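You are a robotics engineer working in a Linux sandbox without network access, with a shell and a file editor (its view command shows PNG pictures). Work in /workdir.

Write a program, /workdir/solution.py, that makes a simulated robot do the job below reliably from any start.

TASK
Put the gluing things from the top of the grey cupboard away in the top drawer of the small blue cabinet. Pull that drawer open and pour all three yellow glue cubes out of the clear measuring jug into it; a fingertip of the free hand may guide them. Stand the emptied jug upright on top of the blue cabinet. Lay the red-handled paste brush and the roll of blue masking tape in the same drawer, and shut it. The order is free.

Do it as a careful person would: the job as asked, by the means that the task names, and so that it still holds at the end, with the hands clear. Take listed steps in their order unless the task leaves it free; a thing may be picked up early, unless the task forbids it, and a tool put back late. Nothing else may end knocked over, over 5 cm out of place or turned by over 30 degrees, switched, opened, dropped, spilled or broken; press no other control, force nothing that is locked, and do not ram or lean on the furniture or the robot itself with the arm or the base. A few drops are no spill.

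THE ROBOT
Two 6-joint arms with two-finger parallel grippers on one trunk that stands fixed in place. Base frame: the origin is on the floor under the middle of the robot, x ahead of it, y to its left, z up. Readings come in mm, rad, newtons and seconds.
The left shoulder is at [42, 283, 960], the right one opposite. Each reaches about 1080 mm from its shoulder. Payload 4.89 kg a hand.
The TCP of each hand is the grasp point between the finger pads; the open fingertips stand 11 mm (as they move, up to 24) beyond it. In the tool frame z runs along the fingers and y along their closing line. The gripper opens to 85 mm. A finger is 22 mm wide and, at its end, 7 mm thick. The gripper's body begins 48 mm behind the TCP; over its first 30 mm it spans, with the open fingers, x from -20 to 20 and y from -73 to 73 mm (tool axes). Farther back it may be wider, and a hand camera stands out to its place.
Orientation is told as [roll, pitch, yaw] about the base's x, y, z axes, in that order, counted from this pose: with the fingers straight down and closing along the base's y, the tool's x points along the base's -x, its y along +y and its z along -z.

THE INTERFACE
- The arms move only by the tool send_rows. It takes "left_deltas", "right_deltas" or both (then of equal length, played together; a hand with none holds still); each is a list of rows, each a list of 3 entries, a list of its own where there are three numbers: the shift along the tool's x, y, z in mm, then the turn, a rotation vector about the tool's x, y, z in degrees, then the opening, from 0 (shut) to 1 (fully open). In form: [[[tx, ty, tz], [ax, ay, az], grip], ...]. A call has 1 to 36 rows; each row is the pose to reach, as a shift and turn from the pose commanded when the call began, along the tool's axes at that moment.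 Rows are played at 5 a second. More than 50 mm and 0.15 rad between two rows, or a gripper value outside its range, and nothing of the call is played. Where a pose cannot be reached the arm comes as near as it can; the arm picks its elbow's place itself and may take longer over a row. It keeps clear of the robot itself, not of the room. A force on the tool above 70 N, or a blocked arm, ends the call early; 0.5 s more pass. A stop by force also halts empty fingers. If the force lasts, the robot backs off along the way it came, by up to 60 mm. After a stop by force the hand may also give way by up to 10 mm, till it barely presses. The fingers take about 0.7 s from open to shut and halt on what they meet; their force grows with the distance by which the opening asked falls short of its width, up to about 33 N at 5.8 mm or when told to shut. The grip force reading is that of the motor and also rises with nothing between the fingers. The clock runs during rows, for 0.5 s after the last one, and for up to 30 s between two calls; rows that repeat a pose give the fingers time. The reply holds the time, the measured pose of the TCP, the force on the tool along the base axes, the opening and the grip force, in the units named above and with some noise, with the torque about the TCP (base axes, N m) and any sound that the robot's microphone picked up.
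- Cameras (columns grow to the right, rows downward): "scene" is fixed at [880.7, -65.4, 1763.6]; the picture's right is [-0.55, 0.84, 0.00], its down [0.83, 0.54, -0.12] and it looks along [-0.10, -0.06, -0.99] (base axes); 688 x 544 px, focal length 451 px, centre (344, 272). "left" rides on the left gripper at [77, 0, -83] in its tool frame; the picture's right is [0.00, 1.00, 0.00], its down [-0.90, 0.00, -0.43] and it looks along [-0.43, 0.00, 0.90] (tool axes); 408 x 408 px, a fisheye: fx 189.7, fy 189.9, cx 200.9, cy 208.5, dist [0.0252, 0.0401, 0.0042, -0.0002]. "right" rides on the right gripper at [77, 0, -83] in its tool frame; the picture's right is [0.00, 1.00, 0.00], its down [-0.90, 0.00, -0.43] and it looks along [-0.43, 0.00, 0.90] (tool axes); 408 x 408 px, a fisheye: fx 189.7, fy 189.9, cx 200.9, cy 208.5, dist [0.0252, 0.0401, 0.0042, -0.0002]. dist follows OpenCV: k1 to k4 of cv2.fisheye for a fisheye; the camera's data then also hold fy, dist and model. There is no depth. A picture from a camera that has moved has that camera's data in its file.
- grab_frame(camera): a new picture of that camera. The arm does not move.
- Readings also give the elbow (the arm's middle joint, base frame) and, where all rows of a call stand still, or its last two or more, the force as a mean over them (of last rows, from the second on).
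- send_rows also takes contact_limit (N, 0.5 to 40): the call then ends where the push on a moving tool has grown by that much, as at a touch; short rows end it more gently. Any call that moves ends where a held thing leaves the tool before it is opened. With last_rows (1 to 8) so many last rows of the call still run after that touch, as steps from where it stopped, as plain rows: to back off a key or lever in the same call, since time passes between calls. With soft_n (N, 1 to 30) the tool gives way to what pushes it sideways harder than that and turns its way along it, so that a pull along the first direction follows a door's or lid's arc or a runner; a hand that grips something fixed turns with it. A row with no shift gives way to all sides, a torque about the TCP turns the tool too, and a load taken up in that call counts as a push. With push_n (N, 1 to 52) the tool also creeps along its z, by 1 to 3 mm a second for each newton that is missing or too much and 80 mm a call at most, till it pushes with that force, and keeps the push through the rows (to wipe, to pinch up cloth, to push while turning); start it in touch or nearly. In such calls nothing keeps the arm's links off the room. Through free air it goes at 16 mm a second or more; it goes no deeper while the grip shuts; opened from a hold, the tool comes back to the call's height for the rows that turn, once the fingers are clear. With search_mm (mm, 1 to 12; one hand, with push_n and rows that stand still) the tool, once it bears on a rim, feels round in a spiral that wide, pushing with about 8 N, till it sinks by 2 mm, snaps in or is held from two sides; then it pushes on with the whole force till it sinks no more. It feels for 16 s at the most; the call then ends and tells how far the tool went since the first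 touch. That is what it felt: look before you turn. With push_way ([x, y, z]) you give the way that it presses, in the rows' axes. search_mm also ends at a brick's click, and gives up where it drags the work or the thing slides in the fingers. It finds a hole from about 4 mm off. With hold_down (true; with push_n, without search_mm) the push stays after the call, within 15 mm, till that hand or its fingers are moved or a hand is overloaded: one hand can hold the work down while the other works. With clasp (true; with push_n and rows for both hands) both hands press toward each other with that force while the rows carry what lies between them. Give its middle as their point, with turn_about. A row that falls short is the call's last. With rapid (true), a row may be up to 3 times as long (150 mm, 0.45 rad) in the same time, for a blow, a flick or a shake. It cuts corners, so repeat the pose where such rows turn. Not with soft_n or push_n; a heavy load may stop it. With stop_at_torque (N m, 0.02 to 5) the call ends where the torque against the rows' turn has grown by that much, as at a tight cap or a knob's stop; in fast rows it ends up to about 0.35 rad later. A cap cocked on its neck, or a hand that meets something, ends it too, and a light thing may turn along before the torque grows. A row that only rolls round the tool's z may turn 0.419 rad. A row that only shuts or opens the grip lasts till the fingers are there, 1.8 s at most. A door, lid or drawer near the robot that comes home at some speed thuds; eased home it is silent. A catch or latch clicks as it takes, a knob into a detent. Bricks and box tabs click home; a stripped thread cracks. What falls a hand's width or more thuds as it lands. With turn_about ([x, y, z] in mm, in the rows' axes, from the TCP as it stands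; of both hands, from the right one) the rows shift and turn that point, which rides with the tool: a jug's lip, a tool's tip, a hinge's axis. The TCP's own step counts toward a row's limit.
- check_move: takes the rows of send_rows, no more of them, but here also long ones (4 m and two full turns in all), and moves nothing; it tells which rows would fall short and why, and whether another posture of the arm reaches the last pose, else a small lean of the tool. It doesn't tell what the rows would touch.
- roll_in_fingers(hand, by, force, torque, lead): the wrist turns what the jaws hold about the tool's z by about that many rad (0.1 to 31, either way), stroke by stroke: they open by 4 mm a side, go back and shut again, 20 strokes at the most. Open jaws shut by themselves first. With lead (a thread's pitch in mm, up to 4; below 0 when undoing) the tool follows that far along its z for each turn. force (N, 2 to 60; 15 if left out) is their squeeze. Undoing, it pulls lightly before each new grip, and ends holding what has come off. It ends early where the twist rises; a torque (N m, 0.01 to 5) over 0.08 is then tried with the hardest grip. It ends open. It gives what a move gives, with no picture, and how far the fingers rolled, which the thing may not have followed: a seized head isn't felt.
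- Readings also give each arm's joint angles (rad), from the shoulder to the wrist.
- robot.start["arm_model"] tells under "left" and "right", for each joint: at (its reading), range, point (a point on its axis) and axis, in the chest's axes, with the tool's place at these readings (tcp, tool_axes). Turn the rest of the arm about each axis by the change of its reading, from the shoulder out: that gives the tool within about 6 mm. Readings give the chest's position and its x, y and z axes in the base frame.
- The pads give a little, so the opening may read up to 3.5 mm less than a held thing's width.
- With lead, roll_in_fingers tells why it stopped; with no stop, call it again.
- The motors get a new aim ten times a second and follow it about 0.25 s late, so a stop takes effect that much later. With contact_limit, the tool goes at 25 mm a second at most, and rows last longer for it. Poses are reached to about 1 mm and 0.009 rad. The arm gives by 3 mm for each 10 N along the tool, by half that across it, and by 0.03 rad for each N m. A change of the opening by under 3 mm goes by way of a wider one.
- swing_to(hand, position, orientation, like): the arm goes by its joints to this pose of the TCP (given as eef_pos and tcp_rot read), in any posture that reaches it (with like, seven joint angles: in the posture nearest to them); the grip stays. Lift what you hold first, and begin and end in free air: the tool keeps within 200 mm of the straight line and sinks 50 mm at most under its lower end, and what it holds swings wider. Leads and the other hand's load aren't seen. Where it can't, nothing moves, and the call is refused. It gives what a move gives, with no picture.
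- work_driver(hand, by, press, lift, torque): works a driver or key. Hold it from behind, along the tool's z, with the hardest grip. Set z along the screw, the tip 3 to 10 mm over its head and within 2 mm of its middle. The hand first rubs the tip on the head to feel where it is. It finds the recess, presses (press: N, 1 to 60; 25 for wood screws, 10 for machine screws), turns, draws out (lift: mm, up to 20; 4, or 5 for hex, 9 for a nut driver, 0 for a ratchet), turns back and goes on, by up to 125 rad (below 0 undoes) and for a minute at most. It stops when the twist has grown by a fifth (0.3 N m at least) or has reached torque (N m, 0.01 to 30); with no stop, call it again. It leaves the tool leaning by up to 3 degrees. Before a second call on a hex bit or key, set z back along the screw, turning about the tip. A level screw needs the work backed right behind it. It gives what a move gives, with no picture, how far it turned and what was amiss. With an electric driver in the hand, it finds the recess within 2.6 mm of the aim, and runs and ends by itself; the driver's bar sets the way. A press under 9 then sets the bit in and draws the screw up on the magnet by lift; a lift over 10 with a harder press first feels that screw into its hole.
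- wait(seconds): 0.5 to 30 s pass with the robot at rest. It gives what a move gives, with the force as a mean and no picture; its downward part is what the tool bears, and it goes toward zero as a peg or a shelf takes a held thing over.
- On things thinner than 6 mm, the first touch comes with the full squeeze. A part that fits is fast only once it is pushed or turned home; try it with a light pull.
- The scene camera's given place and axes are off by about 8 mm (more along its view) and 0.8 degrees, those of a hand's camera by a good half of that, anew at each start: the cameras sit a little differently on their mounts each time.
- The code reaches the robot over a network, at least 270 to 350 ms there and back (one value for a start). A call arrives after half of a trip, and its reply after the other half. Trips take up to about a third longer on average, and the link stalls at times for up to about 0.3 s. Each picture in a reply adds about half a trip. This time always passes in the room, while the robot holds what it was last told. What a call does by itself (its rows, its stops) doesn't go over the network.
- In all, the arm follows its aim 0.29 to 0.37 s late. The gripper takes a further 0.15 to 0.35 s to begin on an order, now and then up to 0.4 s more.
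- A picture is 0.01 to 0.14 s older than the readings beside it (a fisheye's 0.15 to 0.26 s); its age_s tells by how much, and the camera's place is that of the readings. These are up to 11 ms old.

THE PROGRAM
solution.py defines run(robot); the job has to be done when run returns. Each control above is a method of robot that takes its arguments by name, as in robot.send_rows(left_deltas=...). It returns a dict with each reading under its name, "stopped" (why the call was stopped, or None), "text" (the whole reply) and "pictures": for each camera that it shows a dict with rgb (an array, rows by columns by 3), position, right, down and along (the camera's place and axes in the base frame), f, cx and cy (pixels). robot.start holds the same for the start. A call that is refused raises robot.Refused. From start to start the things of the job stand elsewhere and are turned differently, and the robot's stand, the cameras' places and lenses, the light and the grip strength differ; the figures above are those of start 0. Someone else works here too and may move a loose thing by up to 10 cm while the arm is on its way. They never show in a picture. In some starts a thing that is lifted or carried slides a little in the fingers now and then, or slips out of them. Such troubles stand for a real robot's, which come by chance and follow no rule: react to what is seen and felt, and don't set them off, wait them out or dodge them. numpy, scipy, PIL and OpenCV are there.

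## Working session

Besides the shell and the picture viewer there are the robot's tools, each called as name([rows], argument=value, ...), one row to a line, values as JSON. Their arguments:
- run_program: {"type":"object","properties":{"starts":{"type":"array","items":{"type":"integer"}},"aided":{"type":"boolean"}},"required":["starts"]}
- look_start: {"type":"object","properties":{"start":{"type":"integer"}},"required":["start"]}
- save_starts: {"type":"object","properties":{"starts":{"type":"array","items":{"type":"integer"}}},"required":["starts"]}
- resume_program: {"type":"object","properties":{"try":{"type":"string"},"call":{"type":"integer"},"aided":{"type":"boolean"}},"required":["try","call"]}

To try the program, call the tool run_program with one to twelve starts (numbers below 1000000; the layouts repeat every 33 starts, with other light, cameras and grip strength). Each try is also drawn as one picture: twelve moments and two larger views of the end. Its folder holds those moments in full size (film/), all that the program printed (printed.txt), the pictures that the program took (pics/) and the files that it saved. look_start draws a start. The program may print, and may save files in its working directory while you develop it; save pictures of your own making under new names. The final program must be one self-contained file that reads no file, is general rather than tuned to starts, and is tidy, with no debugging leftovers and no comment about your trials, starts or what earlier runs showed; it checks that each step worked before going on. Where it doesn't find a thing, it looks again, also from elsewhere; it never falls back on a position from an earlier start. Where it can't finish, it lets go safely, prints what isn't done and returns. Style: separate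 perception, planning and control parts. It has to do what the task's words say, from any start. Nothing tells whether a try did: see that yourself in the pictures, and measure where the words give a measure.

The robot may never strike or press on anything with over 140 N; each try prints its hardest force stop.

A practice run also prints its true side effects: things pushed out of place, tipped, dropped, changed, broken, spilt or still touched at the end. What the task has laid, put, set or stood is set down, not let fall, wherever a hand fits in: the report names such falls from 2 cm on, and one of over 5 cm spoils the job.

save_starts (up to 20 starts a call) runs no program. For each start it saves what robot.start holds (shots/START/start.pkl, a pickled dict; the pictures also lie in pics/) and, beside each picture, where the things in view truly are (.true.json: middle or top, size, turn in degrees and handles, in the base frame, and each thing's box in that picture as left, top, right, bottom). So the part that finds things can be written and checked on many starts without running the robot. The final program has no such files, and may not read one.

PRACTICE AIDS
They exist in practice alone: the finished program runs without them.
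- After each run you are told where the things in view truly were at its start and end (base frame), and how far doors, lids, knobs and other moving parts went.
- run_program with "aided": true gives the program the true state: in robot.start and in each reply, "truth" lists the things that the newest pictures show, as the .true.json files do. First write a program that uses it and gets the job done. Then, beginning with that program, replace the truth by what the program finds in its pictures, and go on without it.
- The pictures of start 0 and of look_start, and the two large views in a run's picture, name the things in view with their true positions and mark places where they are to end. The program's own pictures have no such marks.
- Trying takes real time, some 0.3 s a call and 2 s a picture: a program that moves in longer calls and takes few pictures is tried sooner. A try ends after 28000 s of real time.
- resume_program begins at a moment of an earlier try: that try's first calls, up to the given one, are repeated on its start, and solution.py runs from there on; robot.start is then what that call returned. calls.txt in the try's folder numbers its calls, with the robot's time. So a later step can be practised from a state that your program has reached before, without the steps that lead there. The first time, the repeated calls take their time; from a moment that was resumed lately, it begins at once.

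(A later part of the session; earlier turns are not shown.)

View /workdir/dev/slips.png

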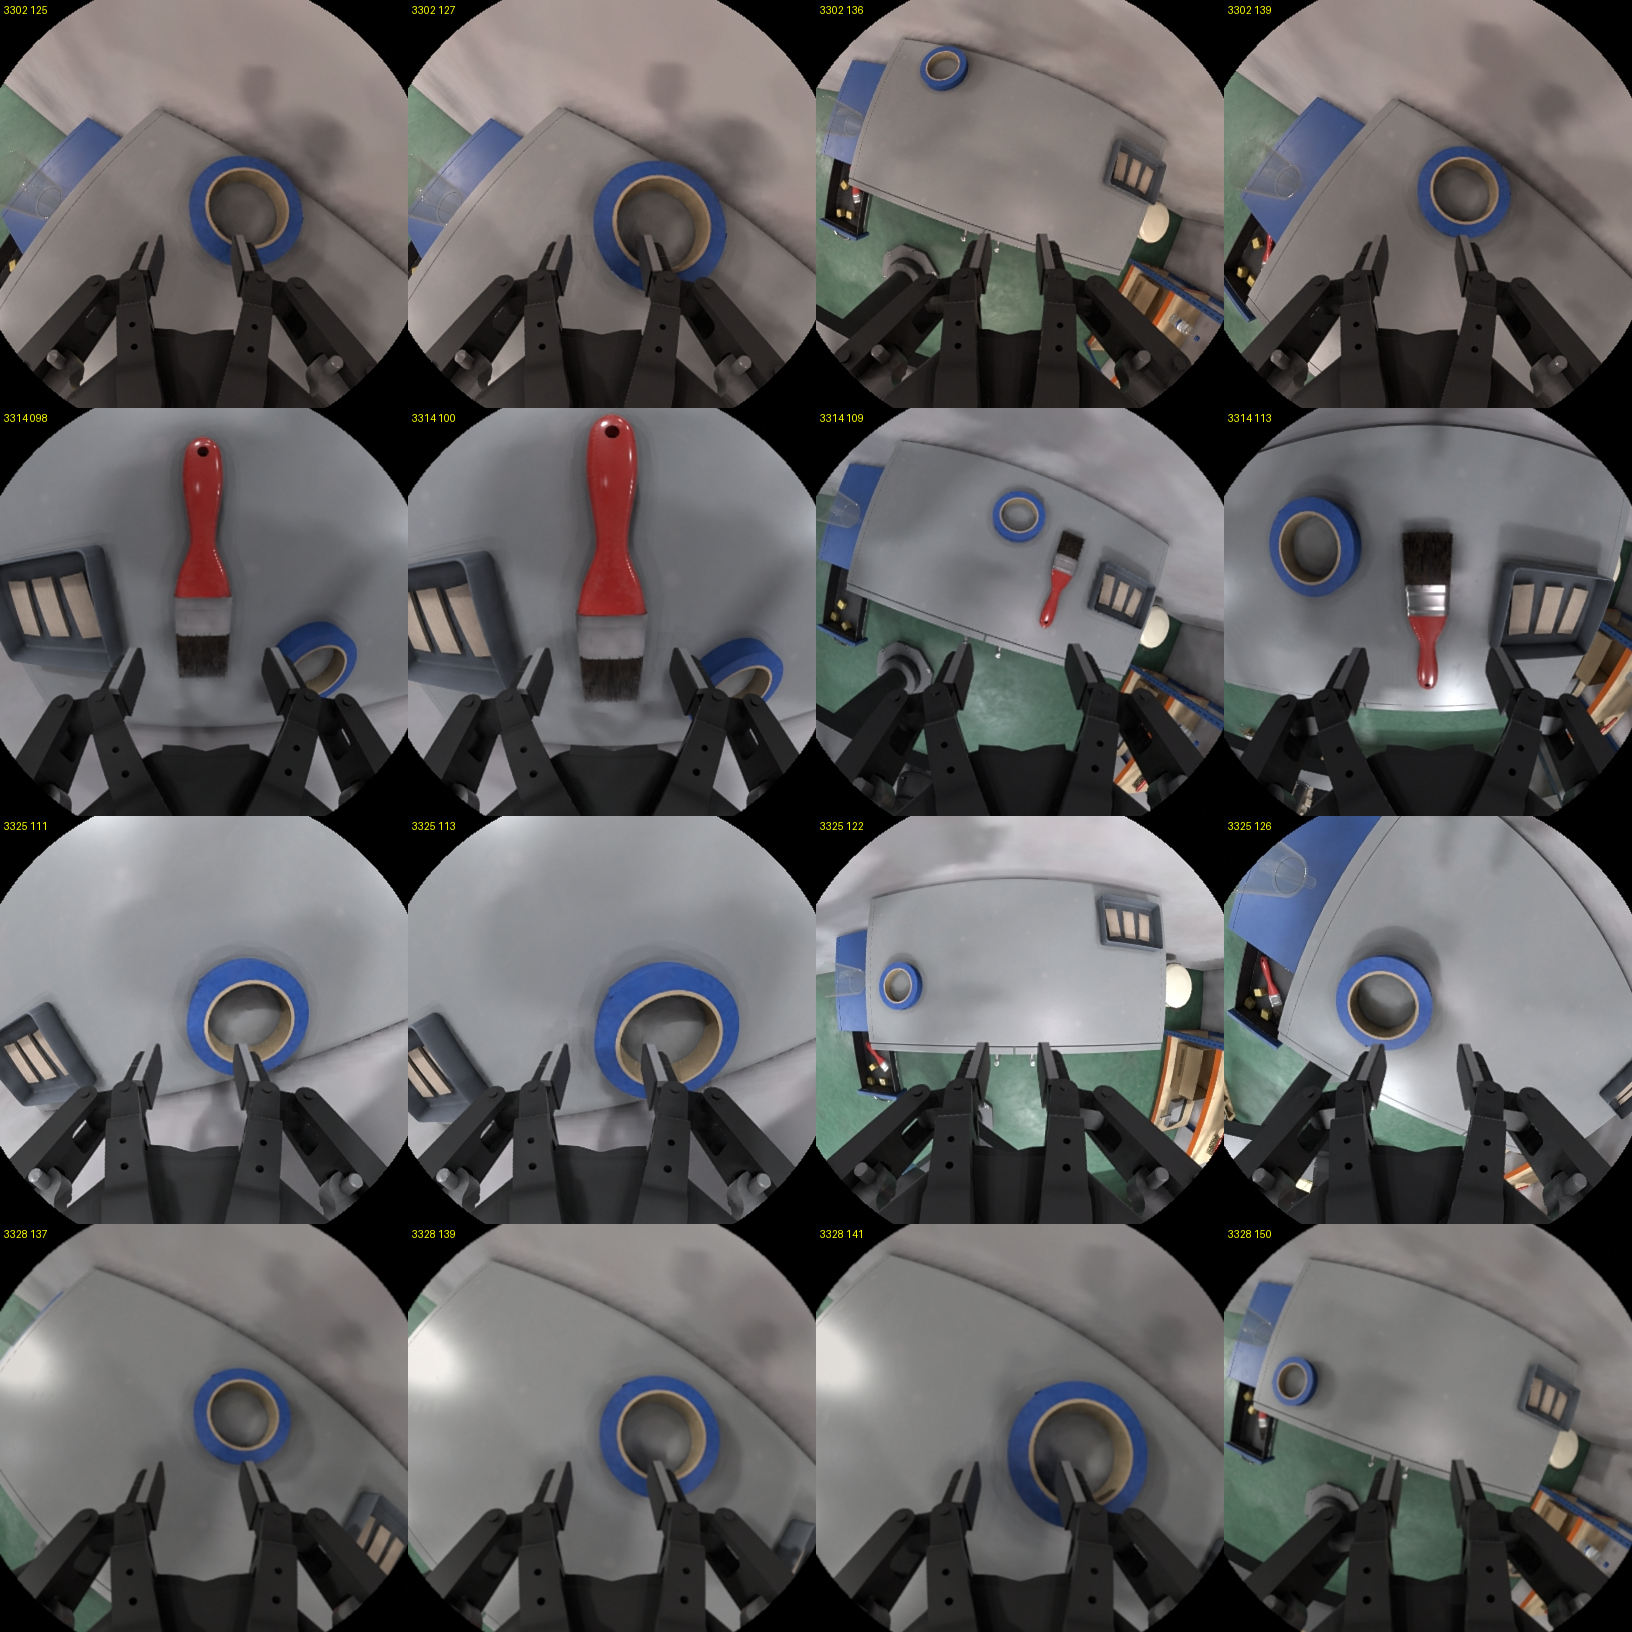

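View /workdir/runs/020_start3309/film.png

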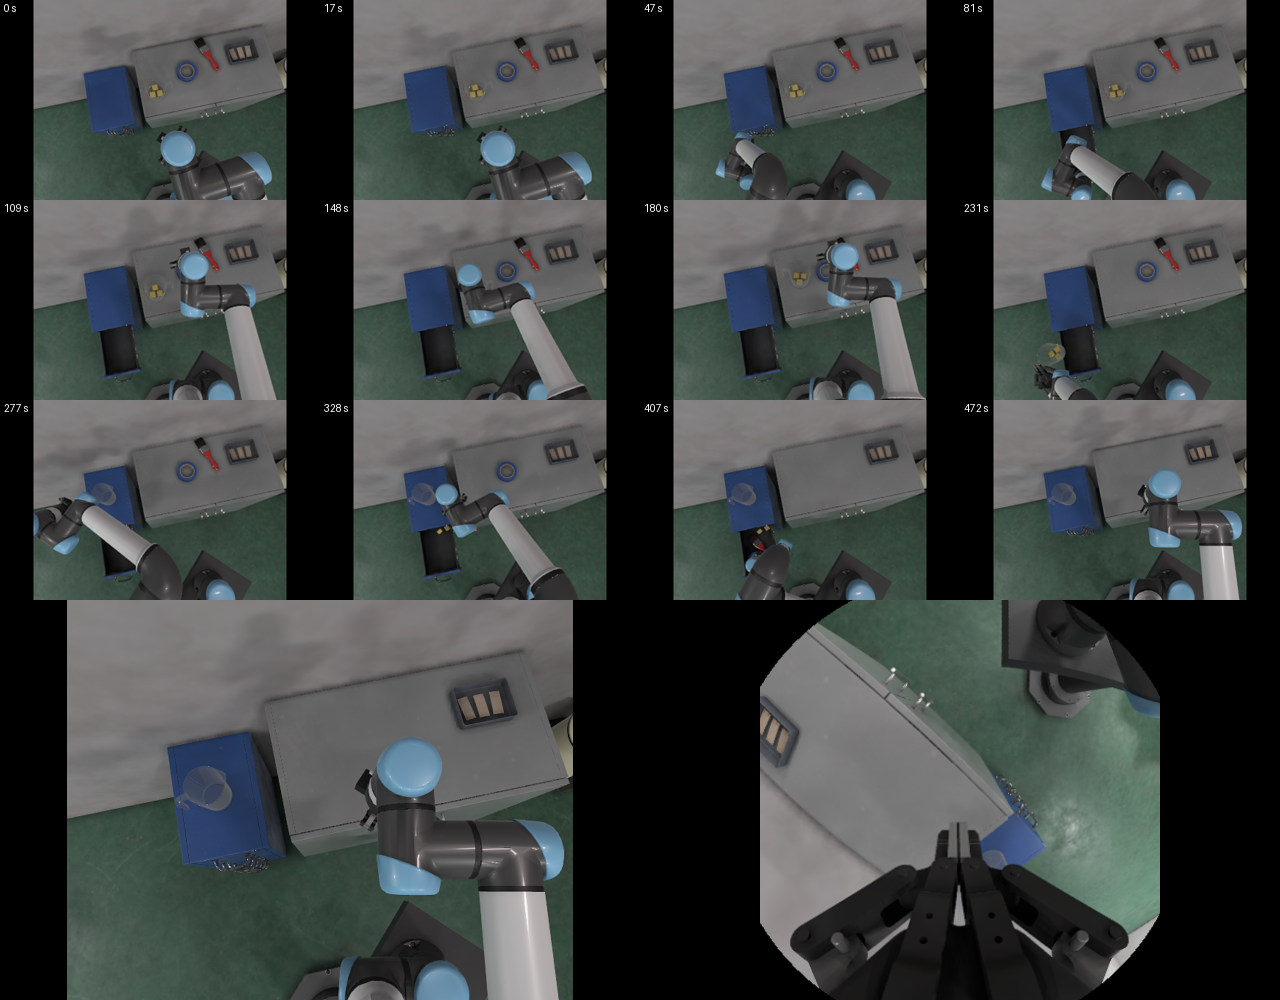

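```bash
cd /workdir && sed -n 1000,1480p solution.py
```

```text
        joints, strain = self.arm.solve(poses, wrist)
        reached = np.flatnonzero(np.isfinite(strain))
        for part in np.array_split(reached, 1 + len(reached) // 400) if len(reached) else ():
            strain[part[self.clearance(joints[part]) < margin]] = np.inf
        return strain

    def follows(self, poses, wrist, margin=CLOSE_MARGIN):
        """Whether the tool can run through these poses in one sweep."""
        joints, strain = self.arm.solve(poses, wrist)
        return bool(np.isfinite(strain).all() and np.abs(np.diff(joints, axis=0)).max(initial=0) < 0.6
                    and (self.clearance(joints) >= margin).all())

    def crosses(self, joints, margin=TRANSIT_MARGIN):
        """Whether a path keeps well clear of things, but for its ends, which may be near them."""
        room, gained = self.clearance(joints), 2.0 * np.arange(len(joints))
        needed = np.minimum(np.minimum(room[0] + gained, room[-1] + gained[::-1]), margin)
        return bool((room + 1 >= needed).all())

    def route(self, start, goal, margin):
        """Joint angles, close together, that lead from start to goal through free air; or None."""
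        nodes = np.concatenate([[start, goal], self._stopovers(start, goal)])
        keep = (self.clearance(nodes) > margin) & (self.arm.room(nodes) > 0.1) & (nodes[:, 2] > 0.4)
        keep[:2] = True
        nodes = nodes[keep]
        costs = np.linalg.norm((nodes[:, None] - nodes) * JOINT_WEIGHTS, axis=-1) + 0.1
        passed = set()
        for _ in range(300):
            total, before = dijkstra(costs, indices=0, return_predecessors=True)
            if not np.isfinite(total[1]):
                return None
            chain = [1]
            while chain[0] != 0:
                chain.insert(0, before[chain[0]])
            legs = {(a, b): joint_line(nodes[a], nodes[b]) for a, b in zip(chain, chain[1:])}
            for (a, b), leg in legs.items():
                if (a, b) not in passed and not self.crosses(np.concatenate([[nodes[a]], leg]), margin):
                    costs[a, b] = costs[b, a] = np.inf
                    break
                passed.add((a, b))
            else:
                return np.concatenate([[start], *legs.values()])
        return None

    @staticmethod
    def _stopovers(start, goal):
        """Postures between two others, with the hand raised or drawn in."""
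        mix, shoulder, elbow = grid([0, 0.5, 1], [0, -0.2, -0.45, -0.8], [0, -0.3, 0.3]).T
        nodes = start + mix[:, None] * (goal - start)
        nodes[:, 1:4] += np.column_stack([shoulder, elbow, shoulder + elbow])
        generator = np.random.default_rng(0)
        scattered = start + generator.random((60, 6)) * (goal - start) + generator.normal(0, 0.3, (60, 6))
        scattered[:, 1:3] = generator.uniform((-0.3, 1.2), (0.5, 2.1), (60, 2))
        return np.concatenate([nodes, scattered])

    def carry(self, start, goal, wrist):
        """Poses that bring a held thing from start to goal, turning it about the vertical only; or None."""
        leeway = min(CLOSE_MARGIN, self.clearance(self.arm.solve(start[None], wrist)[0])[0] - 1)
        start, short = self._step_clear(start, wrist), yaw_of(goal @ inverse(start))
        top = max(start[2, 3], goal[2, 3])
        inward = unit(np.append((self.arm.base - place_of(start + goal) / 2)[:2], 0))
        for rise, drawn_in, yaw in itertools.product((0, 50, 120), (0, 120, -120, 240),
                                                     (short, short - math.copysign(2 * math.pi, short))):
            a, b = (np.array([*place_of(pose)[:2], top + rise]) for pose in (start, goal))
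            corners = np.array([a, (a + b) / 2 + drawn_in * inward, b])
            length = np.linalg.norm(np.diff(corners, axis=0), axis=1).sum()
            parts = np.linspace(0, 1, 2 + int(max(length / 28, abs(yaw) / 0.09)))
            across = turn("z", parts * yaw) @ start
            across[:, :3, 3] = np.column_stack([np.interp(parts, (0, 0.5, 1), axis) for axis in corners.T])
            up, down = straight(start, across[0], 22), straight(across[-1], goal, 22)
            path = np.concatenate([[start], up, across[1:], down])
            if (self.follows(path, wrist, leeway) and self.follows(down, wrist)
                    and self.crosses(self.arm.solve(across, wrist)[0])):
                return path
        return None

    def _step_clear(self, start, wrist):
        """The pose itself if there is room round it, else the one a short level step away that has the most."""
        poses = np.concatenate([[start], shift(*circle(20, 0, 12).T) @ start])
        joints, strain = self.arm.solve(poses, wrist)
        room = np.minimum(self.clearance(joints), TRANSIT_MARGIN / 2)
        return poses[np.argmax(np.where(np.isfinite(strain), room, -np.inf))]


def joint_line(a, b):
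    """Joint angles from a (left out) to b, in steps that suit one row each."""
    change = np.abs(b - a)
    count = max(1, math.ceil(change @ (1.0, 1.0, 0.7, 0.3, 0.3, 0.1) / 0.05), math.ceil(change.sum() / 0.2))
    return a + np.arange(1, count + 1)[:, None] / count * (b - a)


@dataclass
class Grasps:
    """Ways to hold a thing: tool poses in its frame with their costs, and the openings that go with them."""
    name: str
    holds: np.ndarray
    costs: np.ndarray
    approach_width: float
    width: float
    release_width: float
    width_tolerance: float
    landing_force: float
    from_above: bool = True

    def leaving(self, tool):
        """The way of the opened hand off the thing."""
        way = span(0, STANDOFF + 20, 18)
        return shift(0, 0, way) @ tool if self.from_above else shift(0, 0, -4) @ tool @ shift(0, 0, -0.8 * way)


def straight_back(tool):
    """The way of an empty hand back along its fingers."""
    return tool @ shift(0, 0, span(-15, -STANDOFF, 22))


def pinches(anchors, tip_height, width, leans, skews):
    """Pinches from above at anchor poses (closing along y), with the fingertips at this height; and their costs."""
    index, flip, lean, skew = grid(range(len(anchors)), (0, math.pi), np.array(leans) * DEG, np.array(skews) * DEG).T
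    anchors = anchors[index.astype(int)]
    attitude = turn("z", flip) @ turn("y", lean) @ turn("x", skew) @ FINGERS_DOWN
    corners = grid([-PAD_HALF_WIDTH, PAD_HALF_WIDTH], [-width / 2 - 7, width / 2 + 7], [fingertip(width)])
    tcp_height = tip_height - transform(attitude, corners)[..., 2].min(-1)
    back = (tcp_height - anchors[:, 2, 3]) / -attitude[:, 2, 2]
    return anchors @ attitude @ shift(0, 0, -back), np.abs(lean) / (30 * DEG) + np.abs(skew) / (12 * DEG)


def strap_pinches():
    """Pinches across the jug's handle from its side, rolled to make up for the jug's sag; and their costs."""
    side, pitch, roll = grid((1, -1), np.array([3, 12, 22]) * DEG, (0, math.pi)).T
    holds = (shift(STRAP_X, 0, 104) @ turn("y", -2 * DEG) @ turn("z", side * math.pi / 2)
             @ turn("y", pitch - math.pi / 2) @ FINGERS_DOWN @ turn("z", roll) @ shift(0, 0, -10))
    return holds, pitch / (30 * DEG)


LEANS = (0, 12, -12, 24, -24, 35, -35, 45, -45, 52, -52)
TAPE_TURNS = turn("z", np.arange(0, 360, 18) * DEG)
TAPE_WALL = Grasps("tape", *pinches(shift([0], (TAPE_RADIUS + TAPE_HOLE_RADIUS) / 2, 13), 3, 18, LEANS, (0, 10, -10)),
                   approach_width=48, width=18, release_width=32, width_tolerance=8, landing_force=6)
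BRUSH_FERRULE = Grasps("brush", *pinches(shift([34], 0, 10), 3, 50, LEANS, (0, 5, -5)),
                       approach_width=78, width=50, release_width=62, width_tolerance=8, landing_force=6)
BRUSH_WAIST = Grasps("brush", *pinches(shift([-38], 0, 10), 3, 23, LEANS, (0, 5, -5)),
                     approach_width=44, width=23, release_width=36, width_tolerance=6, landing_force=6)
JUG_STRAP = Grasps("jug", *strap_pinches(), approach_width=28, width=STRAP_THICKNESS, release_width=28,
                   width_tolerance=5, landing_force=3, from_above=False)
JUG_RIM = Grasps("jug", *pinches(turn("z", np.array([0, 25, -25, 180, 155, 205]) * DEG) @ shift(0, 58, 132),
                                 114, 3, (0, 15, -15, 30, -30), [0]),
                 approach_width=36, width=5, release_width=26, width_tolerance=3.5, landing_force=3)
FOR_RELAY = {"tape": [TAPE_WALL], "brush": [BRUSH_FERRULE, BRUSH_WAIST], "jug": [JUG_RIM]}


@dataclass
class Goals:
    """Poses at which a thing may be set down, with their costs; crowded ones may lie on other things."""
    poses: np.ndarray
    costs: np.ndarray
    hover: float = HOVER
    crowded: bool = False

    def away_from(self, goal):
        """The goals that are not at about this place."""
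        far = np.linalg.norm(place_of(self.poses - goal), axis=1) > 30
        return Goals(self.poses[far], self.costs[far], self.hover, self.crowded)


@dataclass
class Grip:
    """One hand's way of holding a thing: the posture of its wrist and the tool's pose in the thing's frame."""
    hand: str
    wrist: int
    grasps: Grasps
    hold: np.ndarray


@dataclass
class Transfer:
    """A grip, the pose of the thing for which it is meant, and what the whole way to the goal costs."""
    grip: Grip
    thing: np.ndarray
    cost: float


@dataclass
class Stroke:
    """How one hand slides the drawer: its poses on the way, and the drawer's opening at each."""
    hand: str
    wrist: int
    poses: np.ndarray
    openings: np.ndarray


POUR_TILTS = np.array([0, 30, 60, 80, 95, 108, 150]) * DEG
POUR_LIP_HEIGHTS = (284, 259, 199, 139, 79, 40, 40)


def pouring_poses(spots, tilts, lowest=0.0):
    """Poses of the jug at these tilts; a spot lies under its lip and points the way it pours."""
    heights = np.maximum(np.interp(tilts, POUR_TILTS, POUR_LIP_HEIGHTS), lowest)
    return spots @ shift(0, 0, heights) @ turn("y", tilts) @ shift(-JUG_LIP, 0, -JUG_HEIGHT)


def pouring_tilts(final):
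    return np.concatenate([span(0, 90 * DEG, 4.5 * DEG)[:-1], span(90 * DEG, final, 1.5 * DEG)])


class Planner:
    """Chooses hands, grasps, goals and paths for the layout and the arms' present postures."""

    def __init__(self, arms, layout, joints):
        self.arms, self.layout, self.joints = arms, layout, joints
        self.failed_grips = []

    def space(self, hand, width, boxes, grip=None, other_parked=False):
        other = self.arms[other_hand(hand)]
        joints = other.parked if other_parked else self.joints(other.hand)
        spheres = np.concatenate([*other.spheres(joints), moved_balls(other.poses(joints), HAND_HULL)])
        return Space(self.arms[hand], boxes, spheres, width, grip)

    def _travel(self, hand, poses, wrist):
        return np.abs(self.arms[hand].solve(poses, wrist)[0] - self.joints(hand)) @ JOINT_WEIGHTS

    def view(self, target, eye, wide):
        """Hand and joint angles for a picture of target from about eye; its rows are to run along wide."""
        offsets = (0, 60, -60, 130, -130, 220, -220, 330, -330)
        *offsets, roll = grid(offsets, offsets, (0, 70), np.arange(0, 360, 20) * DEG).T
        eyes = eye + np.column_stack(offsets)
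        sight = unit(target - eyes)
        poses = (shift(*eyes.T) @ turn("z", np.arctan2(sight[:, 1], sight[:, 0]))
                 @ turn("y", np.arccos(sight[:, 2])) @ turn("z", roll) @ turn("y", 6 * DEG)
                 @ shift(*-np.array(CAMERA_IN_TOOL)))
        flaws = np.linalg.norm(offsets, axis=0) / 70 + 4 * (1 - np.abs(poses[:, :3, 1] @ wide))
        options = []
        for hand, wrist in itertools.product(HANDS, WRISTS):
            joints, strain = self.arms[hand].solve(poses, wrist)
            costs = flaws + strain + 0.4 * self._travel(hand, poses, wrist)
            order = np.argsort(costs)[:min(300, np.isfinite(costs).sum())]
            space = self.space(hand, FULL_OPENING, self.layout.obstacles(), other_parked=True)
            free = order[np.isfinite(space.strain(poses[order], wrist, TRANSIT_MARGIN + 10))]
            options += [(costs[k], hand, joints[k]) for k in free[:1]]
        if not options:
            raise Setback("there is no place to look from")
        return min(options, key=lambda option: option[0])[1:]

    def _on_bar(self, openings, attitudes):
        """Tool poses with the drawer's bar between the fingers."""
        return self.layout.cabinet @ shift(BAR_X - openings, 0, BAR_Z) @ attitudes @ shift(0, 0, -14)

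    def _on_panel(self, openings, attitudes, inside=False):
        """Tool poses with the shut fingertips on the upper part of the drawer's front."""
        tips = attitudes @ shift(0, 0, -fingertip(0))
        corners = grid([-PAD_HALF_WIDTH, PAD_HALF_WIDTH], [-7, 7], [fingertip(0), fingertip(0) - 20])
        corners = transform(tips, corners)[..., 0]
        x, depth = (PANEL_THICKNESS - corners.min(-1), 13) if inside else (-corners.max(-1), 18)
        return self.layout.cabinet @ shift(CABINET_FRONT - openings + x, 0, PANEL_TOP - depth) @ tips

    def _stroke(self, first, last, poses_at, pitches, rolls, width):
        """The best way from one opening to another, or None. Pitches are pairs, for the drawer in and out."""
        boxes = self.layout.furniture() + [box for box in self.layout.loose() if box[0][2, 3] > DRAWER_RIM]
        openings, options = span(first, last, 12), []
        for (rank, pair), skew, roll in itertools.product(enumerate(pitches), (0, 15, -15, 30, -30), rolls):
            attitudes = (turn("y", (np.interp(openings, (30, 240), pair) - 90) * DEG) @ turn("x", skew * DEG)
                         @ turn("z", roll * DEG) @ FINGERS_DOWN)
            poses, on_drawer = poses_at(openings, attitudes), poses_at(self.layout.opening, attitudes)
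            if box_clearance(moved_balls(on_drawer, hand_spheres(width)), self.layout.drawer()[:1]).min() < -0.5:
                continue
            for hand, wrist in itertools.product(HANDS, WRISTS):
                cost = (self.arms[hand].solve(poses, wrist)[1].max() + rank ** 2 / 4 + abs(skew) / 30
                        + 0.1 * self._travel(hand, poses[0], wrist))
                if np.isfinite(cost):
                    options.append((cost, Stroke(hand, wrist, poses, openings)))
        for _, stroke in sorted(options, key=lambda option: option[0]):
            poses = stroke.poses[openings > 7]
            whole = np.concatenate([straight_back(poses[0])[::-1], poses, straight_back(poses[-1])])
            if self.space(stroke.hand, 2 * width, boxes, other_parked=True).follows(whole, stroke.wrist, 4):
                return stroke
        return None

    def _push_from(self, opening):
        return self._stroke(opening + RUN_UP, 0, self._on_panel, FRONT_PITCHES, (0, 90, 180, -90), 0)

    def pull(self):
        """The way to pull the drawer out by its bar: all the way, or else far enough to reach in."""
        for target in (WIDE_OPEN, WIDE_OPEN - 15, HALF_OPEN + 40):
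            stroke = self._stroke(self.layout.opening, target, self._on_bar,
                                  FRONT_PITCHES, (90, -90), BAR_PULLING_WIDTH)
            if stroke and self._push_from(target + 4):
                return stroke
        raise Setback("the drawer's bar cannot be reached")

    def hook(self):
        """The way to pull the half-open drawer farther out from within."""
        for target in (WIDE_OPEN, WIDE_OPEN - 15, OPEN_ENOUGH + 10):
            stroke = self._stroke(self.layout.opening - RUN_UP, target, lambda *way: self._on_panel(*way, inside=True),
                                  INSIDE_PITCHES, (90, -90), 0)
            if stroke and self._push_from(target + 4):
                return stroke
        raise Setback("the drawer cannot be drawn farther out")

    def push(self):
        """The way to push the drawer shut."""
        stroke = self._push_from(self.layout.opening)
        if stroke is None:
            raise Setback("the drawer's front cannot be reached")
        return stroke

    def _pick_strain(self, hand, wrist, grasps, tools):
        """Strain of coming to each of these tool poses and lifting from it."""
        space = self.space(hand, grasps.approach_width, self.layout.obstacles([grasps.name]), other_parked=True)
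        stages = ((tools, CLOSE_MARGIN), (tools @ shift(0, 0, -STANDOFF), 15),
                  (tools @ shift(0, 0, -30), CLOSE_MARGIN), (shift(0, 0, LIFT) @ tools, CLOSE_MARGIN))
        strain = np.max([space.arm.solve(poses, wrist)[1] for poses, _ in stages], axis=0)
        for poses, margin in stages:
            usable = np.isfinite(strain)
            strain[usable] = np.maximum(strain[usable], space.strain(poses[usable], wrist, margin))
        return strain

    def _approaches(self, grip, thing):
        """Whether the hand can run in straight to take the thing at this pose."""
        space = self.space(grip.hand, grip.grasps.approach_width, self.layout.obstacles([grip.grasps.name]),
                           other_parked=True)
        return space.follows(thing @ grip.hold @ shift(0, 0, span(-STANDOFF, 0, 22)), grip.wrist)

    def _picks(self, grasps, things):
        """For each grip that can take the thing at one of these poses: (cost, grip, best pose), cheapest first."""
        options, tools = [], (things @ grasps.holds[:, None]).reshape(-1, 4, 4)
        for hand, wrist in itertools.product(HANDS, WRISTS):
            costs = 2 * self._pick_strain(hand, wrist, grasps, tools) + 0.05 * self._travel(hand, tools, wrist)
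            for hold, row in zip(grasps.holds, costs.reshape(-1, len(things)) + grasps.costs[:, None]):
                if np.isfinite(row.min()):
                    failures = sum(grip.hand == hand and np.allclose(grip.hold, hold) for grip in self.failed_grips)
                    options.append((row.min() + 0.3 * failures ** 3, Grip(hand, wrist, grasps, hold),
                                    things[np.argmin(row)]))
        return sorted(options, key=lambda option: option[0])

    def placement(self, grip, start, goals, other_parked=False):
        """The cheapest goal to which the thing can be carried from start, as (cost, goal, path); or None."""
        grasps, tools = grip.grasps, goals.poses @ grip.hold
        costs = (goals.costs + 2 * self.arms[grip.hand].solve(tools, grip.wrist)[1]
                 + 0.1 * np.abs(yaw_of(tools @ inverse(start))))
        order = np.argsort(costs)[:min(1500, np.isfinite(costs).sum())]
        boxes = self.layout.obstacles([grasps.name], contents=not goals.crowded)
        order = order[box_clearance(moved_balls(tools[order], hand_spheres(grasps.release_width)), boxes)
                      >= CLOSE_MARGIN][:100]
        empty = self.space(grip.hand, grasps.release_width, boxes, other_parked=other_parked)
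        loaded = self.space(grip.hand, grasps.width, self.layout.obstacles([grasps.name]), grip, other_parked)
        for k in order[np.isfinite(empty.strain(tools[order], grip.wrist))][:4]:
            if empty.follows(grasps.leaving(tools[k]), grip.wrist):
                path = loaded.carry(start, shift(0, 0, goals.hover) @ tools[k], grip.wrist)
                if path is not None:
                    return costs[k], goals.poses[k], path
        return None

    def pouring(self, grip, start, other_parked=False):
        """The best spot to pour at, as (cost, spot, path from start to the upright pose there); or None."""
        spots, costs = self._pouring_spots()
        space = self.space(grip.hand, STRAP_THICKNESS, self.layout.obstacles(["jug"]), grip, other_parked)
        key_poses = pouring_poses(spots[:, None], np.array([0, 80 * DEG, 108 * DEG, FULL_TILT])) @ grip.hold
        costs = costs + 2 * space.arm.solve(key_poses, grip.wrist)[1].max(-1)
        order = np.argsort(costs)[:np.isfinite(costs).sum()]
        for column in (3, 2, 0):
            order = order[np.isfinite(space.strain(key_poses[order, column], grip.wrist, 10))]
        for k in order[:6]:
            poses = pouring_poses(spots[k], pouring_tilts(FULL_TILT)) @ grip.hold
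            if space.follows(poses, grip.wrist, 8):
                path = space.carry(start, poses[0], grip.wrist)
                if path is not None:
                    return costs[k], spots[k], path
        return None

    def _pouring_spots(self):
        """Spots with room for the cubes to run out, best those that gather them at one end."""
        floor = self.layout.drawer_floor
        low, high = np.array([floor.xs[0], floor.ys[0]]), np.array([CABINET_FRONT, floor.ys[1]])
        x, y, yaw = grid(span(low[0] + 55, high[0] - 55, 20), span(low[1] + 55, high[1] - 55, 22),
                         np.arange(0, 360, 15) * DEG).T
        lips, ways = np.column_stack([x, y]), np.column_stack([np.cos(yaw), np.sin(yaw)]) + 1e-9
        run = np.maximum((low - lips) / ways, (high - lips) / ways).min(-1)
        rests = np.clip(lips + 100 * ways, low + 20, high - 20)
        costs = np.maximum(125 - run, 0) / 25 + 1.5 - np.abs(rests[:, 0] - (low[0] + high[0]) / 2) / 90
        costs += 0.4 - np.abs(rests[:, 1]) / 200
        return (self.layout.cabinet @ level(x, y, DRAWER_FLOOR, yaw))[run > 95], costs[run > 95]

    def _delivery_cost(self, grip, thing, goals, pour):
        """What it costs to bring the thing from this pose to a goal, pouring on the way if asked."""
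        start, cost = shift(0, 0, LIFT) @ thing @ grip.hold, 0.0
        if pour:
            pouring = self.pouring(grip, start, True)
            if pouring is None:
                return math.inf
            cost, start = pouring[0], pouring[2][-1]
        placement = self.placement(grip, start, goals, True)
        return cost + placement[0] if placement else math.inf

    def transfer(self, grasps, goals, pour=False):
        """The best way to take a thing and bring it to one of the goals; or None."""
        thing, best = self.layout.things[grasps.name], Transfer(None, None, math.inf)
        things = thing @ TAPE_TURNS if grasps is TAPE_WALL else thing[None]
        for cost, grip, pose in self._picks(grasps, things)[:TRIED_GRIPS] if len(goals.poses) else ():
            if cost + goals.costs.min() > best.cost - 0.3:
                break
            if self._approaches(grip, pose):
                cost += self._delivery_cost(grip, pose, goals, pour)
                if cost < best.cost:
                    best = Transfer(grip, pose, cost)
        return best if best.grip else None

    def relay_goals(self, grasps, goals, pour=False):
        """Free places on the cupboard from which the thing can be brought to the goals."""
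        area = self.layout.cupboard_top
        area.ys = (area.ys[1] - 480, area.ys[1])
        poses, room = self._places(grasps.name, area, 80, 45, range(0, 360, 15), self.layout.obstacles([grasps.name]))
        ends = transform(inverse(area.frame) @ poses, SHAPES[grasps.name].spheres[:, :3] * (grasps.name == "brush"))
        poses = poses[(room > 28) & (ends[..., 0].min(-1) > area.xs[0] + 20) & (ends[..., 1].max(-1) < area.ys[1] - 20)]
        costs = np.full(len(poses), np.inf)
        for k in np.argsort(grasps.costs, kind="stable")[:TRIED_GRIPS] if len(goals.poses) and len(poses) else ():
            for hand, wrist in itertools.product(HANDS, WRISTS):
                if grasps.costs[k] + goals.costs.min() > costs.min() - 0.3:
                    continue
                picks = grasps.costs[k] + 2 * self._pick_strain(hand, wrist, grasps, poses @ grasps.holds[k])
                if picks.min() < costs.min():
                    grip = Grip(hand, wrist, grasps, grasps.holds[k])
                    costs = np.minimum(costs, picks + self._delivery_cost(grip, poses[np.argmin(picks)], goals, pour))
        return Goals(poses[np.isfinite(costs)], costs[np.isfinite(costs)])

    def _places(self, name, area, margin, step, yaws, boxes):
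        """Poses of a thing on an area, and the room round it at each, the area itself left aside."""
        x, y, yaw = grid(span(area.xs[0] + margin, area.xs[1] - margin, step),
                         span(area.ys[0] + margin, area.ys[1] - margin, step), np.array(yaws) * DEG).T
        poses = area.frame @ level(x, y, area.z, yaw)
        standing = [box for box in boxes if box[0][2, 3] + box[2][2] > area.z + 1]
        return poses, box_clearance(moved_balls(poses, SHAPES[name].spheres), standing)

    def cabinet_goals(self):
        """Where the jug may stand on the cabinet: best in the middle, worst at the front, where it is in the way."""
        area = self.layout.cabinet_top
        poses, room = self._places("jug", area, 76, 25, range(0, 360, 12), self.layout.obstacles(["jug"]))
        x, y, _ = place_of(inverse(area.frame) @ poses).T
        costs = np.hypot(x, y) / 90 + np.maximum(-50 - x, 0) / 40
        return Goals(poses[room > 15], costs[room > 15])

    def drawer_goals(self, name, crowded=False):
        """Where a thing may lie in the open part of the drawer; the brush is to leave room for the tape."""
        area = self.layout.drawer_floor
        area.xs = (area.xs[0], CABINET_FRONT)
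        yaws = [0] if name == "tape" else [side + yaw for side in (0, 180) for yaw in range(-42, 43, 6)]
        poses, room = self._places(name, area, TAPE_RADIUS + 5, 8, yaws, self.layout.obstacles([name]))
        walls = self._places(name, area, TAPE_RADIUS + 5, 8, yaws, self.layout.obstacles([name], contents=False))[1]
        usable = (walls if crowded else room) > 4
        poses, costs = poses[usable], np.maximum(14 - room[usable], 0) / 10
        hover = PANEL_TOP - DRAWER_FLOOR + HOVER
        if name == "tape":
            return Goals((poses[:, None] @ TAPE_TURNS).reshape(-1, 4, 4), np.repeat(costs, len(TAPE_TURNS)),
                         hover, crowded)
        costs += 3 * (box_clearance(moved_balls(poses, BRUSH_NECK), self.layout.cubes) < 0)
        rolls, room = self._places("tape", area, TAPE_RADIUS + 8, 9, [0], self.layout.obstacles(["tape", name]))
        if (room > 6).any() and len(poses):
            rolls = balls(transform(inverse(poses), place_of(rolls[room > 6])), TAPE_RADIUS)
            left = box_clearance(rolls[:, None], [(np.eye(4), *box) for box in SHAPES[name].boxes])
            costs += np.clip(14 - left.reshape(len(poses), -1).max(-1), 0, 20) / 8
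        return Goals(poses, costs, hover, crowded)

    def delivery(self, grasps, choices, pour=False, may_relay=True):
        """The next transfer toward the first choice of goals that can be reached, and that transfer's own goals."""
        for goals in choices:
            direct = self.transfer(grasps, goals, pour)
            if may_relay and (direct is None or direct.cost > RELAY_COST + 2):
                stations = self.relay_goals(grasps, goals, pour)
                relay = next(filter(None, (self.transfer(way, stations) for way in FOR_RELAY[grasps.name])), None)
                if relay and (direct is None or relay.cost + RELAY_COST < direct.cost):
                    return relay, stations
            if direct:
                return direct, goals
        raise Setback(f"no way to move the {grasps.name} was found")


# ======================================================================
# Control
# ======================================================================

ROWS_PER_CALL = 36
ATTEMPTS = 6            # at each step of the job
```

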